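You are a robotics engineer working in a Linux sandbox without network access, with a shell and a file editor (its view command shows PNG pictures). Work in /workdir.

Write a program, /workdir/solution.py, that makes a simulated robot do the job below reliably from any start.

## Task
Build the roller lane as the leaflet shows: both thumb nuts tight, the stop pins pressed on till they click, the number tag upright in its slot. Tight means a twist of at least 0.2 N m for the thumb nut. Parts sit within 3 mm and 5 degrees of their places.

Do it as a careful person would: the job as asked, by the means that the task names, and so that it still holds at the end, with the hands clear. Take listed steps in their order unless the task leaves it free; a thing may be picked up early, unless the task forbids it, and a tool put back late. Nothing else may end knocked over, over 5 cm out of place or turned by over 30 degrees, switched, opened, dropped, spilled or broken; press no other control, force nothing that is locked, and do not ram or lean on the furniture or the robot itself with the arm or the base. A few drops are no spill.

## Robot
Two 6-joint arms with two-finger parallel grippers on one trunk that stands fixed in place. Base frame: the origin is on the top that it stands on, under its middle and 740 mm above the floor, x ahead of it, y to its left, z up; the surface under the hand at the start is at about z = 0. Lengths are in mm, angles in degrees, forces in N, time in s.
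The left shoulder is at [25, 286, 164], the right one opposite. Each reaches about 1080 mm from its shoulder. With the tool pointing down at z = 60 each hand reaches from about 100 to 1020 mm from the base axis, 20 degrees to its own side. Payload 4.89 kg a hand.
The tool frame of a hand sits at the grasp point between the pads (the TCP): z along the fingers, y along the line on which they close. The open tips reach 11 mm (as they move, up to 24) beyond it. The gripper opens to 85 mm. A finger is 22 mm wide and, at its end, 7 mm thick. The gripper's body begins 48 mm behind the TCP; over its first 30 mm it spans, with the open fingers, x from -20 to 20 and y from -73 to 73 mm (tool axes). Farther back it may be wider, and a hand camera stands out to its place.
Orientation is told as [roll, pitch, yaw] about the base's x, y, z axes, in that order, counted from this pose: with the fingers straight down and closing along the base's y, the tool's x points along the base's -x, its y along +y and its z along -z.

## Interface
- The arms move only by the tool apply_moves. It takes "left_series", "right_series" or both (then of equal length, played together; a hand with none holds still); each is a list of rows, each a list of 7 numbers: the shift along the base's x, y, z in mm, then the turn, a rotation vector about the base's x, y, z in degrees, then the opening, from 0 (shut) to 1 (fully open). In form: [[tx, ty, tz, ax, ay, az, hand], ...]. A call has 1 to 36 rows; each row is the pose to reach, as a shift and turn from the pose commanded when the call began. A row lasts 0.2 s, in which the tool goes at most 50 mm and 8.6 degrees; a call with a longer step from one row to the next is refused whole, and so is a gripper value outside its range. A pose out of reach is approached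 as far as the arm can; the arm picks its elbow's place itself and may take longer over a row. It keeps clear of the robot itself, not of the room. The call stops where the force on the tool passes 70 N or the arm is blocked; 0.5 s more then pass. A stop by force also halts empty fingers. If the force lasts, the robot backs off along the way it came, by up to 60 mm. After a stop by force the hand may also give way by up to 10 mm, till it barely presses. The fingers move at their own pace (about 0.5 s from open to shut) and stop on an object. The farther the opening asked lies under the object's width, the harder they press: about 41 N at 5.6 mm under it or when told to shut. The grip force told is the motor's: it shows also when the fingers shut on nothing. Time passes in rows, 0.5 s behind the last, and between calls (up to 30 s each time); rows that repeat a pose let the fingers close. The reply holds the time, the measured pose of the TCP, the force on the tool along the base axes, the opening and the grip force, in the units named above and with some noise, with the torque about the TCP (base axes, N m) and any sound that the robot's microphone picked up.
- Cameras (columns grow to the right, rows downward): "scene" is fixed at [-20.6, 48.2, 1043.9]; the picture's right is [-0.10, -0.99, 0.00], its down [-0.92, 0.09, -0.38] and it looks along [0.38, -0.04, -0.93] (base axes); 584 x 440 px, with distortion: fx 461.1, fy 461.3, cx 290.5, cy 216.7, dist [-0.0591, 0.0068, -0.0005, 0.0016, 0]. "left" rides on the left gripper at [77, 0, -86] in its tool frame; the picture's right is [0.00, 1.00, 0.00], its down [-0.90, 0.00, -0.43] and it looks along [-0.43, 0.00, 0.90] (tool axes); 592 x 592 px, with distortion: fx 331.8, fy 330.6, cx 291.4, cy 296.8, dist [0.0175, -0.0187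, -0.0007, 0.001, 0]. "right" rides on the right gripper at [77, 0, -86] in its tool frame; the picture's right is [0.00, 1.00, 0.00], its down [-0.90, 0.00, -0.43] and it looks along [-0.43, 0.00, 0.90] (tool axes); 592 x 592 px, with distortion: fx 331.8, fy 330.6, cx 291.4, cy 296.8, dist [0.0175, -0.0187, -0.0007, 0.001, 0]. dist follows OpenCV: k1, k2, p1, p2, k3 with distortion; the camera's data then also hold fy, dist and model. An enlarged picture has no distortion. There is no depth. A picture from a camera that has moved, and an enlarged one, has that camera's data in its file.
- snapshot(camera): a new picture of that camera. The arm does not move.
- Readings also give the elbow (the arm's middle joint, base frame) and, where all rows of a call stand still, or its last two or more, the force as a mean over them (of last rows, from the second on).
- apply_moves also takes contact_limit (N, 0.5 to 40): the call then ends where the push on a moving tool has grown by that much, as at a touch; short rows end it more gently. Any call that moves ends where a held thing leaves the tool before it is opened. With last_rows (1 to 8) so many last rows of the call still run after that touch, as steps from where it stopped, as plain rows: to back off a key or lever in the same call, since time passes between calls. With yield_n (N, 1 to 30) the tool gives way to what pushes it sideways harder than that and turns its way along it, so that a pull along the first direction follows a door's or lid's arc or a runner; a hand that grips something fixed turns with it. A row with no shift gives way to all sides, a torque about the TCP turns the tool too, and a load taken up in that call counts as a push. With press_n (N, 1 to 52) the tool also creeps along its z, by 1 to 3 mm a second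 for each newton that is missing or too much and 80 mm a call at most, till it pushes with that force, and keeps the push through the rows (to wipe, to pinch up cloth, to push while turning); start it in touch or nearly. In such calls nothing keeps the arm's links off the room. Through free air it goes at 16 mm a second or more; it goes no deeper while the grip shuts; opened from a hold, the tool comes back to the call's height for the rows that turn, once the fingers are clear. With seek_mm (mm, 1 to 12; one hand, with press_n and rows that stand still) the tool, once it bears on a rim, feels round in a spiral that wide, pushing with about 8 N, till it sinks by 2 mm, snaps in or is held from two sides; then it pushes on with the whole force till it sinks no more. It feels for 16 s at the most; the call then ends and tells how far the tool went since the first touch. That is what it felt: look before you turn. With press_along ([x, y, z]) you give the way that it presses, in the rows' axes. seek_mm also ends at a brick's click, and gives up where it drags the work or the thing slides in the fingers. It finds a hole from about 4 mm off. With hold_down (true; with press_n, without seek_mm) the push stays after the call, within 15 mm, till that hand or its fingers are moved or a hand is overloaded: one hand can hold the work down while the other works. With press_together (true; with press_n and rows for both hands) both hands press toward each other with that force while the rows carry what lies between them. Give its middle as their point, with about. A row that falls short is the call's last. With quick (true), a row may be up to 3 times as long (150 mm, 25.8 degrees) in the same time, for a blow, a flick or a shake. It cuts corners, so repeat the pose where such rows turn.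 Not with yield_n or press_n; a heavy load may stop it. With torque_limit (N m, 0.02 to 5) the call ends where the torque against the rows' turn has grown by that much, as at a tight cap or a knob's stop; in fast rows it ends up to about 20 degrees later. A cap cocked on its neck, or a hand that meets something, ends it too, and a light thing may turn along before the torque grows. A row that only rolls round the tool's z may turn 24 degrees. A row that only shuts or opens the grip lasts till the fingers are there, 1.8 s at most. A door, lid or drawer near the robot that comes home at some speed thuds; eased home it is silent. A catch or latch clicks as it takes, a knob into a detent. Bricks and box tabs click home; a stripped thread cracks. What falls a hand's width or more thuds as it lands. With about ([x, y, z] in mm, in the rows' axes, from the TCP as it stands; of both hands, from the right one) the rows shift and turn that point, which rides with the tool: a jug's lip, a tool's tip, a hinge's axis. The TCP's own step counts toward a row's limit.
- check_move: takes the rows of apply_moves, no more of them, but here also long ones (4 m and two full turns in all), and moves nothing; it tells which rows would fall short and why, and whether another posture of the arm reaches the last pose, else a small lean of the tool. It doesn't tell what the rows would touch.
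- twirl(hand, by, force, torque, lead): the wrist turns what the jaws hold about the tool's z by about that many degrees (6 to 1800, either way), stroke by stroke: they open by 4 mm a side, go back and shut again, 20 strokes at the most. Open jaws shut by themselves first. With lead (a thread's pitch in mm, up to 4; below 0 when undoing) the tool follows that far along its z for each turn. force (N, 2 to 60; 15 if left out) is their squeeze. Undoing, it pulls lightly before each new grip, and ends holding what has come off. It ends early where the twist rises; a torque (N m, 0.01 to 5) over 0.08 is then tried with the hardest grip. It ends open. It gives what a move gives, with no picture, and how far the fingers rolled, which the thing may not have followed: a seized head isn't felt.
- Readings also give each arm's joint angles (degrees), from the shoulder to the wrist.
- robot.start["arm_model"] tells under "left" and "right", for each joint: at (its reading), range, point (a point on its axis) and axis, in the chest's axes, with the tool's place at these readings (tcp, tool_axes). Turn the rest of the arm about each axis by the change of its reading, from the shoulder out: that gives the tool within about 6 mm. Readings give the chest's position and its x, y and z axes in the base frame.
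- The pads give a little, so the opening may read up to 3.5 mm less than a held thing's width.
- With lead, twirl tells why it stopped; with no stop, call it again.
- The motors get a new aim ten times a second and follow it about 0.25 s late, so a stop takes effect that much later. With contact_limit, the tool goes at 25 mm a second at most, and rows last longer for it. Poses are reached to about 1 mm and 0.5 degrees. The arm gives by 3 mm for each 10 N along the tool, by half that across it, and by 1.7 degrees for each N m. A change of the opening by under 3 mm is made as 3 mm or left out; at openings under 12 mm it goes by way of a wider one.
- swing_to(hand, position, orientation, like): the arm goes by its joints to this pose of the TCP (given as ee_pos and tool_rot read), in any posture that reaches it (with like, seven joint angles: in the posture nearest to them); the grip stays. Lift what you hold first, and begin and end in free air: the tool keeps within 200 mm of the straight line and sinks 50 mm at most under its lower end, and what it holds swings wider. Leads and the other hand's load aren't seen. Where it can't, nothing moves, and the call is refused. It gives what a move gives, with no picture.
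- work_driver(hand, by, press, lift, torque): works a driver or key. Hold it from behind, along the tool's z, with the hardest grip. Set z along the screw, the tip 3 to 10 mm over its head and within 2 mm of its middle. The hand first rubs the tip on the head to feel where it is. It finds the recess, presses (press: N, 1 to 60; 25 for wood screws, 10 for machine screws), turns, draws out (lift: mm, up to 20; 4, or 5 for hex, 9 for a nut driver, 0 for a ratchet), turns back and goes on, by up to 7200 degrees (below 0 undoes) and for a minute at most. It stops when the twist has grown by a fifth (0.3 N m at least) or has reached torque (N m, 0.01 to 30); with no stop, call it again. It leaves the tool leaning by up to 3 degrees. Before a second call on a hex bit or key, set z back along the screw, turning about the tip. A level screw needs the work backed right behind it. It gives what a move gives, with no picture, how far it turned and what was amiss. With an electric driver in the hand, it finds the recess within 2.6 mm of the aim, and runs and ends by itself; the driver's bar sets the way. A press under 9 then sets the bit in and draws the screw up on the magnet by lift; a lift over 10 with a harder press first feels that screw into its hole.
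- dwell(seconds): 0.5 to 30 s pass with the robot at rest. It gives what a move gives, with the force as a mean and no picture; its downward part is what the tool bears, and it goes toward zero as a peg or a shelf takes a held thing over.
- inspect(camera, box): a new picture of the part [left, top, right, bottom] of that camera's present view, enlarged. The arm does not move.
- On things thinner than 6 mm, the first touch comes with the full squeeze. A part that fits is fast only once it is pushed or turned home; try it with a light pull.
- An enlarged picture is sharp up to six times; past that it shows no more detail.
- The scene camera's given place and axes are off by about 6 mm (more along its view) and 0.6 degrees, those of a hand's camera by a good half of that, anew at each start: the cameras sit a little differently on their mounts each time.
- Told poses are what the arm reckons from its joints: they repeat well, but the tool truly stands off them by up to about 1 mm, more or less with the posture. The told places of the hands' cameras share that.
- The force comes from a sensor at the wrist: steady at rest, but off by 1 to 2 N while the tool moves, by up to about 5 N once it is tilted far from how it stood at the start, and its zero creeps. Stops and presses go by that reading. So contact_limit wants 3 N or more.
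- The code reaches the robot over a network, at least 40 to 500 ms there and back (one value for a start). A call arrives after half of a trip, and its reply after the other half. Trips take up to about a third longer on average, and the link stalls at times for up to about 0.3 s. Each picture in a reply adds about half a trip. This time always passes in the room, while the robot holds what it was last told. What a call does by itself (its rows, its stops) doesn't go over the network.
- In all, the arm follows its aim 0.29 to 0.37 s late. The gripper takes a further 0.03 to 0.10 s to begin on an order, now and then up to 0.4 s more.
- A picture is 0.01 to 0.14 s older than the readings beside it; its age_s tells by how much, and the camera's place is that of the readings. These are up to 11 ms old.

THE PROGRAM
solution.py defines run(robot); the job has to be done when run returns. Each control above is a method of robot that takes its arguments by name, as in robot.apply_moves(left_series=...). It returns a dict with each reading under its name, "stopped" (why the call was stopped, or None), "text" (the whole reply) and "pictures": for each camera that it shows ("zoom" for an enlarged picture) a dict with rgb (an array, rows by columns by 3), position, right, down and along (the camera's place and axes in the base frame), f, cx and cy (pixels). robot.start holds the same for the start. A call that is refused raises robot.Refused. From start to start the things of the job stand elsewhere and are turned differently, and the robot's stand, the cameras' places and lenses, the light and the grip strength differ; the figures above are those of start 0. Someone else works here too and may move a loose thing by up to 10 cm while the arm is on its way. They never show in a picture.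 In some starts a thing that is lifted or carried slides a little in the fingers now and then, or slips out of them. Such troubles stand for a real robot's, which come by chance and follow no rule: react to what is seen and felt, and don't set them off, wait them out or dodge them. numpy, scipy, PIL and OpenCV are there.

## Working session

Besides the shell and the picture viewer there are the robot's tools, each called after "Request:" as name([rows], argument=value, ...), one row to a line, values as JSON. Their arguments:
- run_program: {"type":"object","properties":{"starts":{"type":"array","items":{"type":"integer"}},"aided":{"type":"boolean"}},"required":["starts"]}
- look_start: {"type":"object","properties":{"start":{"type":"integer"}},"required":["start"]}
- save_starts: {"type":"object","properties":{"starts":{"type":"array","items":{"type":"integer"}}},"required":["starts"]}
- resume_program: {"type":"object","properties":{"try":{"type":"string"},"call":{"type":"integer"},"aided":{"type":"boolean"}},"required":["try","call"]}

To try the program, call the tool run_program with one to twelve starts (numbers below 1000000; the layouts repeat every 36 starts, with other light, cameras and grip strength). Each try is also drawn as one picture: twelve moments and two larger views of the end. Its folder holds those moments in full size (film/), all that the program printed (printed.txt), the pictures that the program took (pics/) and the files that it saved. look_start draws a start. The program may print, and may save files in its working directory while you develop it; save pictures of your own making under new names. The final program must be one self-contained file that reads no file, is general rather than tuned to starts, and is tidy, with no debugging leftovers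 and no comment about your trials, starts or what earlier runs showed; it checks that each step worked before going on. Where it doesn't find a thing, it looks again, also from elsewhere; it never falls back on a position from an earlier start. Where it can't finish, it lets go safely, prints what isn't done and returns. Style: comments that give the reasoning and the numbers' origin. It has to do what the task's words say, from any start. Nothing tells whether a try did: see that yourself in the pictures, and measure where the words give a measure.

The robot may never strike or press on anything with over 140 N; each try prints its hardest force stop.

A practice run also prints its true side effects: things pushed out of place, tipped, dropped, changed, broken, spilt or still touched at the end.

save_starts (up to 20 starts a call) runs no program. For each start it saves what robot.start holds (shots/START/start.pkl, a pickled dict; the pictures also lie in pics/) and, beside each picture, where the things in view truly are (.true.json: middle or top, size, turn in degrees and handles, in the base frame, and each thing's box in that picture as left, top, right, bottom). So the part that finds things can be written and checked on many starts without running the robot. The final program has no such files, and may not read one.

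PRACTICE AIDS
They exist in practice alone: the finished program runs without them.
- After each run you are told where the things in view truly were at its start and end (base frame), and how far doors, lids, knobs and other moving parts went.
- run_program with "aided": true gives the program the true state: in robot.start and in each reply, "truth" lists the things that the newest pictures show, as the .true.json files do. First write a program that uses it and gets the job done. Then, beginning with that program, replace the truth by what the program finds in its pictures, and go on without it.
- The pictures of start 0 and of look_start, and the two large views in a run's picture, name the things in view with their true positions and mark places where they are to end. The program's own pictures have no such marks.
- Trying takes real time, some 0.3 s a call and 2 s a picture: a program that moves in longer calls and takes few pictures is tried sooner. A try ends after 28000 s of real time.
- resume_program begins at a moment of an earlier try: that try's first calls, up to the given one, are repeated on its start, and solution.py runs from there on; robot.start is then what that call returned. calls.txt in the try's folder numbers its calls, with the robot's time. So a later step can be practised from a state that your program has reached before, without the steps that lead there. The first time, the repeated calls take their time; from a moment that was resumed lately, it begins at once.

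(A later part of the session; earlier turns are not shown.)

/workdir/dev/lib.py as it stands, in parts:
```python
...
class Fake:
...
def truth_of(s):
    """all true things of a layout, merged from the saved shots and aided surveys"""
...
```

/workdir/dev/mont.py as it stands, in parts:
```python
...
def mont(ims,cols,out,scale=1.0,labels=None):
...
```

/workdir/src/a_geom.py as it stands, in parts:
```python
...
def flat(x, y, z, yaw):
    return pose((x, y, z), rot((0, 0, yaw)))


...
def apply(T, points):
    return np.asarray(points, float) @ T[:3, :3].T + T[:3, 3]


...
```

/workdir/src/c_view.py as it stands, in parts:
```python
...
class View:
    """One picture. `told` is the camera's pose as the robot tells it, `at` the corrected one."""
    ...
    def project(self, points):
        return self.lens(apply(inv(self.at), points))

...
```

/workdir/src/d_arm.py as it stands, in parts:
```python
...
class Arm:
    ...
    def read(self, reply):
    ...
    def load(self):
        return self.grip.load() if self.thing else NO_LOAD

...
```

View /workdir/start0/pics/000_scene.png

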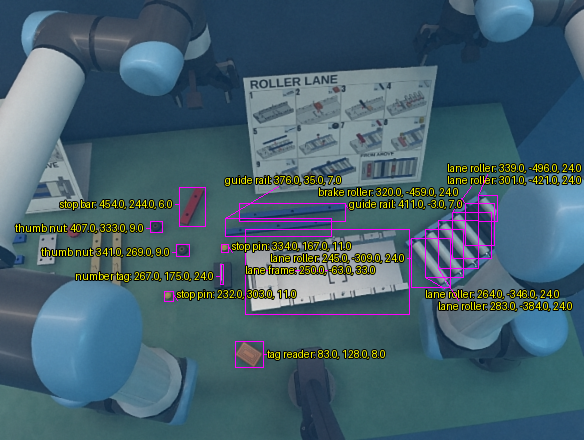

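```bash
cd /workdir && python3 - <<'E'
import json,glob
d=json.load(open('shots/5/pics/000_scene.true.json')) if glob.glob('shots/5/pics/000_scene.true.json') else None
print(glob.glob('shots/5/pics/*'))
print(d.keys())
for t in d['things'][:30]: print(t)
E
ls pics | head -20; cat dev/mont.py; ls runs/021_start1 runs/021_start1/film | head -40
```

```text
['shots/5/pics/000_scene.png', 'shots/5/pics/000_left.json', 'shots/5/pics/000_left.png', 'shots/5/pics/000_scene.json', 'shots/5/pics/000_scene.true.json', 'shots/5/pics/000_right.true.json', 'shots/5/pics/000_right.png', 'shots/5/pics/000_left.true.json', 'shots/5/pics/000_right.json']
dict_keys(['time_s', 'things'])
{'name': 'lane frame', 'centre': [185.0, -192.0, 33.0], 'size': [355.0, 142.0, 66.0], 'yaw': 168.0, 'tilt': 0, 'foot_top_z': [0.0, 66.0], 'box': [265, 217, 426, 273]}
{'name': 'tag reader', 'centre': [208.0, 59.0, 8.0], 'size': [34.0, 50.0, 15.0], 'yaw': 130.0, 'tilt': 0, 'foot_top_z': [0.0, 15.0], 'box': [302, 304, 332, 328]}
{'name': 'lane roller', 'centre': [393.0, -394.0, 24.0], 'size': [22.0, 138.0, 22.0], 'yaw': -101.0, 'tilt': 15, 'foot_top_z': [10.0, 37.0], 'box': [267, 201, 318, 217]}
{'name': 'brake roller', 'centre': [360.0, -559.0, 24.0], 'size': [22.0, 138.0, 22.0], 'yaw': -101.0, 'tilt': 15, 'foot_top_z': [10.0, 37.0], 'box': [301, 186, 347, 197]}
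{'name': 'lane roller', 'centre': [385.0, -435.0, 24.0], 'size': [22.0, 138.0, 22.0], 'yaw': -101.0, 'tilt': 15, 'foot_top_z': [10.0, 37.0], 'box': [276, 197, 326, 211]}
{'name': 'lane roller', 'centre': [376.0, -476.0, 24.0], 'size': [22.0, 138.0, 22.0], 'yaw': -101.0, 'tilt': 15, 'foot_top_z': [10.0, 37.0], 'box': [285, 193, 330, 205]}
{'name': 'lane roller', 'centre': [368.0, -518.0, 24.0], 'size': [22.0, 138.0, 22.0], 'yaw': -101.0, 'tilt': 15, 'foot_top_z': [10.0, 37.0], 'box': [291, 189, 341, 201]}
{'name': 'lane roller', 'centre': [352.0, -600.0, 24.0], 'size': [22.0, 138.0, 22.0], 'yaw': -101.0, 'tilt': 15, 'foot_top_z': [10.0, 37.0], 'box': [308, 182, 352, 193]}
{'name': 'guide rail', 'centre': [409.0, -133.0, 7.0], 'size': [260.0, 14.0, 14.0], 'yaw': -85.0, 'tilt': 0, 'foot_top_z': [0.0, 14.0], 'box': [215, 229, 263, 288]}
{'name': 'guide rail', 'centre': [467.0, -187.0, 7.0], 'size': [260.0, 14.0, 14.0], 'yaw': -86.0, 'tilt': 0, 'foot_top_z': [0.0, 14.0], 'box': [196, 220, 247, 271]}
{'name': 'stop bar', 'centre': [452.0, 137.0, 6.0], 'size': [22.0, 100.0, 12.0], 'yaw': 159.0, 'tilt': 0, 'foot_top_z': [0.0, 12.0], 'box': [109, 300, 176, 338]}
{'name': 'number tag', 'centre': [321.0, 176.0, 24.0], 'size': [40.0, 4.0, 36.0], 'yaw': -35.0, 'tilt': 0, 'foot_top_z': [6.0, 42.0], 'box': [206, 315, 225, 347]}
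{'name': 'thumb nut', 'centre': [231.0, -2.0, 9.0], 'size': [26.0, 26.0, 17.0], 'yaw': 67.0, 'tilt': 0, 'foot_top_z': [0.0, 17.0], 'box': [309, 287, 326, 303]}
{'name': 'stop pin', 'centre': [512.0, 103.0, 11.0], 'size': [16.0, 16.0, 22.0], 'yaw': 118.0, 'tilt': 0, 'foot_top_z': [0.0, 22.0], 'box': [116, 291, 127, 309]}
{'name': 'thumb nut', 'centre': [455.0, 273.0, 9.0], 'size': [26.0, 26.0, 17.0], 'yaw': -23.0, 'tilt': 0, 'foot_top_z': [0.0, 17.0], 'box': [70, 354, 95, 376]}
{'name': 'stop pin', 'centre': [478.0, 220.0, 11.0], 'size': [16.0, 16.0, 22.0], 'yaw': -120.0, 'tilt': 0, 'foot_top_z': [0.0, 22.0], 'box': [85, 331, 100, 351]}
import cv2,numpy as np,pickle,sys
def mont(ims,cols,out,scale=1.0,labels=None):
    H=max(i.shape[0] for i in ims);W=max(i.shape[1] for i in ims)
    t=[]
    for k,i in enumerate(ims):
        b=np.zeros((H,W,3),np.uint8); b[:i.shape[0],:i.shape[1]]=i if i.ndim==3 else i[...,None]
        if scale!=1: b=cv2.resize(b,None,fx=scale,fy=scale,interpolation=cv2.INTER_AREA)
        if labels is not None: cv2.putText(b,str(labels[k]),(4,18),0,0.6,(255,255,0),1,cv2.LINE_AA)
        t.append(b)
    while len(t)%cols: t.append(t[0]*0)
    cv2.imwrite(out,np.vstack([np.hstack(t[r:r+cols]) for r in range(0,len(t),cols)])[...,::-1])
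if __name__=='__main__':
    L=pickle.load(open(sys.argv[1],'rb')); idx=eval(sys.argv[2]); cols=int(sys.argv[3])
    mont([L[i]['rgb'] for i in idx],cols,'/workdir/tmp/m0.png',float(sys.argv[4]) if len(sys.argv)>4 else 1,[f"{i} {L[i].get('tag','')}" for i in idx])
runs/021_start1:
calls.txt
film
film.png
log.pkl
notes.txt
pics
printed.txt
solution.py

runs/021_start1/film:
00_0s.png
01_52s.png
02_91s.png
03_134s.png
04_191s.png
05_266s.png
06_369s.png
07_509s.png
08_703s.png
09_828s.png
10_967s.png
11_1078s.png
```

```bash
cd /workdir && cat > dev/t16.py <<'E'
exec(open('/workdir/dev/lib.py').read())
ims=[];lab=[]
for s in range(36):
    rb=Fake(s); T=[t for t in truth_of(s) if t['name']=='leaflet']
    if not T: continue
    t=T[0]; v=View(rb.start['pictures']['scene'])
    c=np.array(t['centre']); A=flat(c[0],c[1],0,t['yaw']+90)
    u,w=np.meshgrid(np.linspace(215,-215,320),np.linspace(290,0,220))
    P=apply(A,np.stack([-60+w*np.sin(np.radians(25)),u,w*np.cos(np.radians(25))],-1))
    px=v.project(P).astype(np.float32)
    im=cv2.remap(v.rgb,px[...,0],px[...,1],cv2.INTER_CUBIC)
    ims.append(np.clip(im/np.percentile(im,99)*255,0,255).astype(np.uint8)); lab.append(s)
mont(ims,6,'/workdir/tmp/m0.png',1,lab)
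E
python3 dev/t16.py
```

```text
/workdir/dev/t16.py:12: RuntimeWarning: divide by zero encountered in divide
  ims.append(np.clip(im/np.percentile(im,99)*255,0,255).astype(np.uint8)); lab.append(s)
/workdir/dev/t16.py:12: RuntimeWarning: invalid value encountered in divide
  ims.append(np.clip(im/np.percentile(im,99)*255,0,255).astype(np.uint8)); lab.append(s)
/workdir/dev/t16.py:12: RuntimeWarning: invalid value encountered in cast
  ims.append(np.clip(im/np.percentile(im,99)*255,0,255).astype(np.uint8)); lab.append(s)
```

View /workdir/tmp/m0.png

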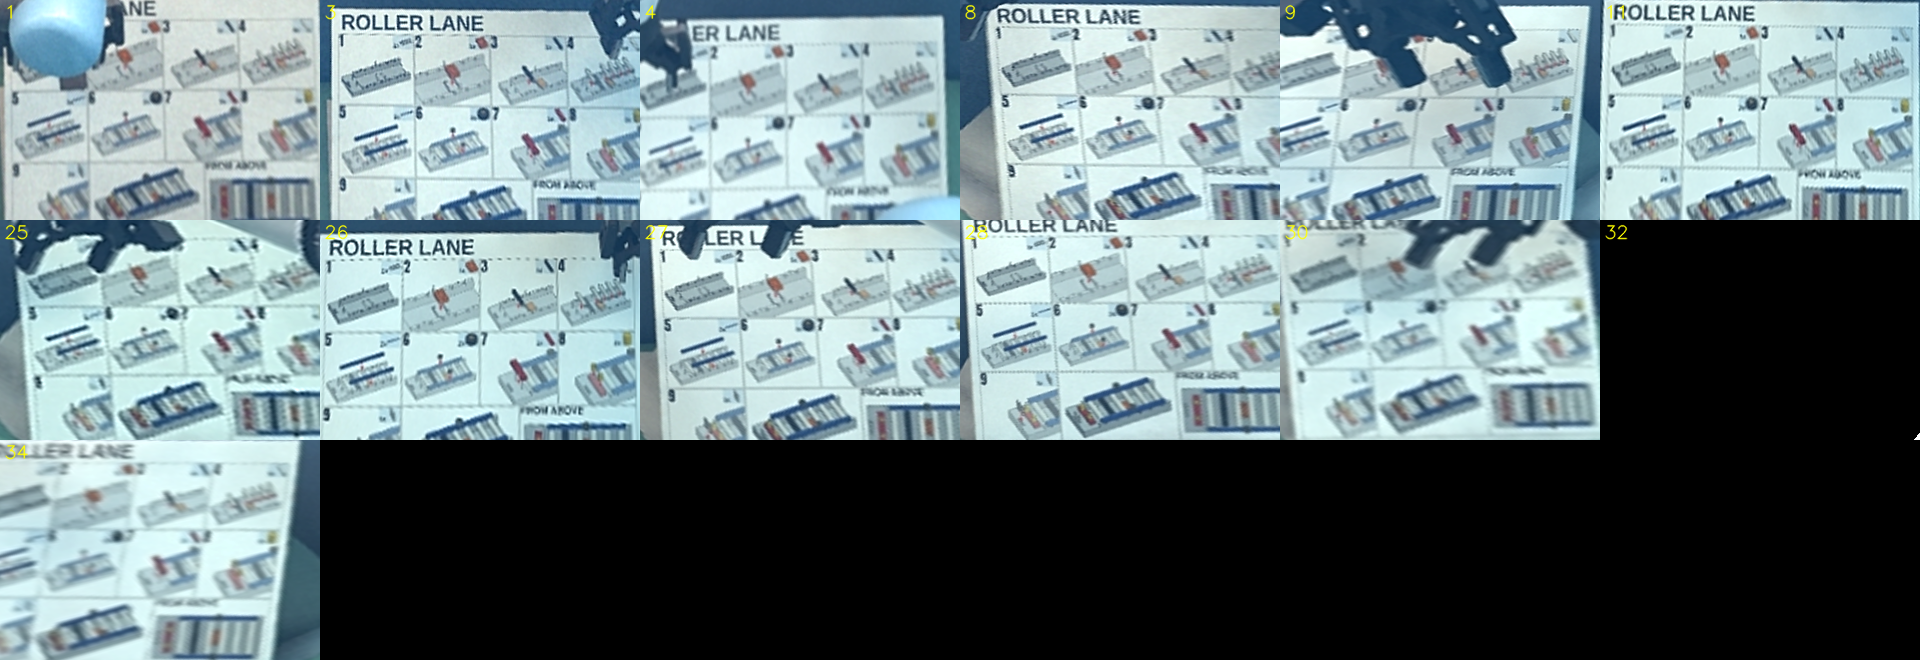

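```bash
cd /workdir && cat dev/e9.py dev/t15.py; grep -v "locate #\|locate_frame" runs/021_start1/notes.txt | cut -c1-200 | tail -90
```

```text
def run(robot):
    arm=Arm(robot,'right'); rg=np.random.default_rng(1); out=[]
    arm.go(flat(400,-250,330,0)@pose(axes=DOWN),opening=20)
    for trial in range(6):
        T=pose((rg.uniform(250,450),rg.uniform(-300,-100),220),tool_axes(rg.uniform(-90,90)))
        side=rg.normal(0,20,3)*(1,1,0)
        for mode in 'ABCD':
            arm.go(shift(*side)@raised(T,70)@turn(z=5)); arm.go(raised(T,60))
            E=[]
            def e(G): E.append(np.r_[(arm.at-G)[:3,3],gap(arm.at,G)[1]])
            if mode=='A':
                for h in (30,27,24,21,18): arm.go(raised(T,h)); e(raised(T,h))
            else:
                lag=np.eye(4)
                for h in {'B':(25,22,20,18),'C':(34,26,18),'D':(30,27,24,21,18)}[mode]:
                    G=raised(T,h); arm.go(G@lag,step=40 if lag[0,3]==0 or mode=='B' else 2); e(G)
                    new=inv(arm.at)@arm.aim
                    lag=new if mode!='D' or lag[0,3]==0 else nudge((_six(lag)+_six(new))/2)
            for h in (14,0):
                arm.go(raised(arm.aim,-4 if h else -14),step=2,contact_limit=5); e(raised(T,h))
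            out.append((mode,np.array(E)))
            _say(trial,mode,' | '.join('%5.2f %5.2f'%tuple(x[:2]) for x in E),' z %.2f deg %.2f'%tuple(E[-1][2:]))
    for m in 'ABCD': print(m,np.sqrt(np.mean([E[-2:]**2 for k,E in out if k==m],0)))
exec(open('/workdir/dev/lib.py').read())
L=load_log('021_start1'); ims=[]
for i in (55,58,61,62,50,53,47):
    p=L[i]; v=view_of(p); F=[f for f in p['fits'] if f[0]=='frame']; T=max(F,key=lambda f:f[2])[1]
    xs=np.arange(-210,-170,.1); ys=np.arange(-30,30,.1)
    P=np.stack(np.meshgrid(xs,ys,[30.],indexing='xy'),-1)[:,:,0]
    uv=v.project(apply(T,P)).astype(np.float32); im=cv2.remap(v.rgb,uv,None,cv2.INTER_CUBIC)
    im=(np.clip(im/np.percentile(im,99.5),0,1)*255).astype(np.uint8)
    for y in (-21,-20,20,21): cv2.line(im,(0,int((y+30)*10)),(40,int((y+30)*10)),(255,0,0),1)
    for x in (-198.5,-196,-192,-189.5): cv2.line(im,(int((x+210)*10),0),(int((x+210)*10),40),(255,0,0),1)
    print(i,apply(inv(T),v.eye)); ims.append(im)
mont(ims[:4],4,'/workdir/tmp/m0.png',1)
  [167 281s] insert -0.13
  [171 285s] put #29 [(0.73, array([-0.2, -0.2,  0.5, -0.1])), (0.73, array([-0.2, -0.2,  0.5, -0.1]))] err [-0.2  0.7 -0.1]
  [171 285s] choose ===== lane roller right cost 1.08 tilt 10  
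  [179 298s] lower proud 0.23 off [-0.8 -0. ] deg 0.3  
  [182 302s] pick opening 21.4 grip 25.8
  [184 305s] in_hand #31 [0.75, 0.78, 0.74] [-0.68  0.7  -0.31 -0.21  0.    0.22] err [-0.5  0.9  0.3]
  [190 314s] lower proud -0.1 off [ 0.49 -0.11] deg 0.3 touch 
  [190 314s] insert -0.1
  [194 318s] put #32 [(0.75, array([0. , 0.2, 0.6, 0.1])), (0.75, array([0. , 0.2, 0.6, 0.1]))] err [-0.6  0.7  0.1]
  [194 318s] choose ===== guide rail right cost 2.37 tilt 0  
  [202 332s] lower proud 0.09 off [-0.21  1.03] deg 0.41  
  [205 336s] pick opening 14.0 grip 25.7
  [207 338s] in_hand #34 [0.93, 0.93, 0.93] [-0.05 -0.21  0.01  0.36 -0.    0.16] err [-0.2  0.5  0.4]
  [213 349s] lower proud 0.02 off [-0.05 -0.1 ] deg 0.14 touch 
  [213 349s] insert 0.02
  [217 353s] put #35 [(0.89, array([-0. , -0.3, -0. , -0. ])), (0.89, array([-0. , -0.3, -0. , -0. ]))] err [-0.   0.9 -0.1]
  [217 353s] choose ===== guide rail right cost 4.86 tilt 0  
  [225 365s] lower proud 0.28 off [-0.01  0.29] deg 0.42  
  [228 369s] pick opening 14.0 grip 26.1
  [230 371s] in_hand #37 [0.95, 0.95, 0.95] [-0.28  0.   -0.36  0.21  0.4  -0.02] err [-0.1  1.5 -0.5]
  [236 381s] lower proud -0.07 off [-0.11  0.42] deg 0.23 touch 
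  [236 381s] insert -0.07
  [240 385s] put #38 [(0.91, array([ 0. , -0.4,  0.2, -0. ])), (0.87, array([ 0. , -0.1,  0. , -0. ]))] err [ 0.2  1.4 -0.2]
  [240 385s] choose ===== thumb nut right cost 0.18 tilt 0 135.0 
  [248 398s] lower proud -0.06 off [-0.12 -0.18] deg 0.44  
  [251 402s] pick opening 25.4 grip 25.8
  [253 405s] in_hand #40 [0.72, 0.77, 0.72] [ 0.15  0.23  0.29  0.13  0.3  -0.3 ] err [-0.   1.3 -0.8]
  [259 413s] lower proud 5.38 off [-0.05  0.23] deg 0.35 touch 
  [259 413s] insert 5.38
   STOP call 290 stopped in row 19 (right hand): the torque grew by the amount asked; the commanded pose is [248.1, -50.7, 81.3]
  [303 596s] screw_on 0.32 6.0
  [307 600s] put #41 [(0.54, array([-0.1, -0.2,  0.2,  0. ])), (0.54, array([-0.1, -0.2,  0.2, -0. ]))] err [-0.   0.5 -0. ]
  [307 600s] choose ===== thumb nut right cost 0.21 tilt 0 135.0 
  [315 612s] lower proud -0.51 off [-0.56  0.  ] deg 0.3  
  [318 616s] pick opening 26.5 grip 25.8
  [320 619s] in_hand #43 [0.66, 0.67, 0.67] [ 0.33  0.69  0.59  0.1  -0.3  -0.2 ] err [ 0.4  1.2 -0.2]
  [326 627s] lower proud 4.68 off [-0.13  0.03] deg 0.34 touch 
  [326 627s] insert 4.68
   STOP call 359 stopped in row 10 (right hand): the torque grew by the amount asked; the commanded pose is [375.5, -48.8, 80.3]
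  [381 826s] screw_on 0.26 6.18
  [385 830s] put #44 [(0.65, array([ 0. , -0.4,  0.3, -0. ])), (0.65, array([ 0. , -0.4,  0.3, -0. ]))] err [-0.4  0.8 -0. ]
  [385 830s] choose ===== stop bar right cost 2.68 tilt 0  
  [393 842s] lower proud 0.24 off [0.46 0.2 ] deg 0.26  
  [396 846s] pick opening 21.8 grip 25.6
  [398 848s] in_hand #46 [0.92, 0.92, 0.93] [-0.55 -0.02 -0.49  0.    0.2  -0.12] err [0.1 0.3 0.1]
  [404 860s] lower proud 0.12 off [0.11 0.38] deg 0.3 touch 
  [404 860s] insert 0.12
  [408 864s] put #47 [(0.95, array([-0.5, -0.1, -0.1, -0.2])), (0.95, array([-0.5, -0.1, -0.1, -0.2]))] err [ 0.7  0.  -0.2]
  [408 864s] choose ===== stop pin right cost 0.07 tilt 0  
  [416 878s] lower proud 0.07 off [ 0.05 -0.52] deg 0.3  
  [419 882s] pick opening 16.0 grip 25.7
  [421 884s] in_hand #49 [0.64, 0.62, 0.64] [-0.71  0.9  -0.25 -0.03  0.3   0.  ] err [ 0.4  1.6 -0.4]
  [427 893s] lower proud 1.59 off [0.21 0.2 ] deg 0.31 touch 
  [427 893s] insert 1.59
   HEARD call 428 snap
  [428 897s] press_on True snap [-3.8 -4.4 29.9]
  [432 901s] put #50 [(0.83, array([ 0. ,  0.3,  0. , -0. ])), (0.83, array([ 0. ,  0.3,  0. , -0. ]))] err [ 0.1  1.3 -0.1]
  [432 901s] choose ===== stop pin right cost 1.56 tilt 10  
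  [440 914s] lower proud 0.67 off [-0.29  0.14] deg 0.32  
  [443 918s] pick opening 15.6 grip 25.9
  [445 922s] in_hand #52 [0.73, 0.72, 0.72] [-0.58  0.1  -0.7   0.03 -0.01 -0.3 ] err [ 0.9  0.8 -0.2]
  [451 931s] lower proud 1.49 off [ 0.31 -0.07] deg 0.24 touch 
  [451 931s] insert 1.49
   HEARD call 452 snap
  [452 935s] press_on True snap [-1.6 -5.8 28. ]
  [456 940s] put #53 [(0.77, array([ 0.1,  0.5,  0.2, -0. ])), (0.77, array([ 0.1,  0.5,  0.1, -0. ]))] err [ 0.5  0.2 -0.1]
  [456 940s] choose ===== number tag right cost 0.33 tilt 0  
  [465 957s] lower proud 0.25 off [-0.11  0.88] deg 0.53  
  [468 961s] pick opening 3.9 grip 22.1
  [471 967s] in_hand #55 [0.77, 0.55, 0.56] [-0.82 -1.38 -0.26 -0.44 -0.1   0.19] err [ 0.1  0.7 -0.1]
  [477 975s] lower proud 12.53 off [0.27 0.55] deg 0.58 touch 
  [480 978s] in_hand #56 [0.82, 0.84, 0.82] [-1.01 -1.25 -0.29 -0.41 -0.09  0.63] err [ 0.5  1.  -0.1]
  [486 986s] lower proud 14.53 off [0.96 0.29] deg 0.45 touch 
  [489 989s] in_hand #57 [0.94, 0.91, 0.94] [-0.72 -1.25 -0.31 -0.37 -0.09  0.87] err [0.  0.6 0. ]
  [495 997s] lower proud 14.36 off [0.13 0.34] deg 0.18 touch 
  [498 1000s] in_hand #58 [0.9, 0.9, 0.9] [-0.79 -1.53 -0.33 -0.35 -0.08  0.96] err [0.2 1.4 0.4]
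  [504 1008s] lower proud 14.36 off [-0.02 -0.  ] deg 0.14 touch 
  [505 1010s] insert TROUBLE it stops 14 mm above its place
  [505 1010s] put TROUBLE it stops 14 mm above its place
  [508 1014s] in_hand #59 [0.92, 0.93, 0.93] [-0.99 -0.96 -0.33 -0.31 -0.07  0.97] err [0.2 0.8 0.4]
  [514 1024s] lower proud 0.38 off [-0.03  1.28] deg 0.5 touch 
  [517 1028s] set_down [400.  240.   -0.3]
  [517 1028s] choose ===== number tag right cost 0.38 tilt 0  
  [526 1041s] lower proud -0.28 off [-0.17  0.39] deg 0.17  
  [529 1045s] pick opening 3.9 grip 22.7
  [532 1051s] in_hand #61 [0.74, 0.77, 0.78] [ 0.33  0.21  0.17  0.11 -0.07 -0.07] err [-0.7  0.8  0.3]
  [538 1060s] lower proud 0.18 off [0.32 0.32] deg 0.36 touch 
  [538 1060s] insert 0.18
  [542 1065s] put #62 [(0.76, array([ 0.2, -0.5, -0. ,  0.3])), (0.76, array([ 0.2, -0.5, -0. ,  0.3]))] err [-0.4  0.8 -0.2]
cpu 38.46
```

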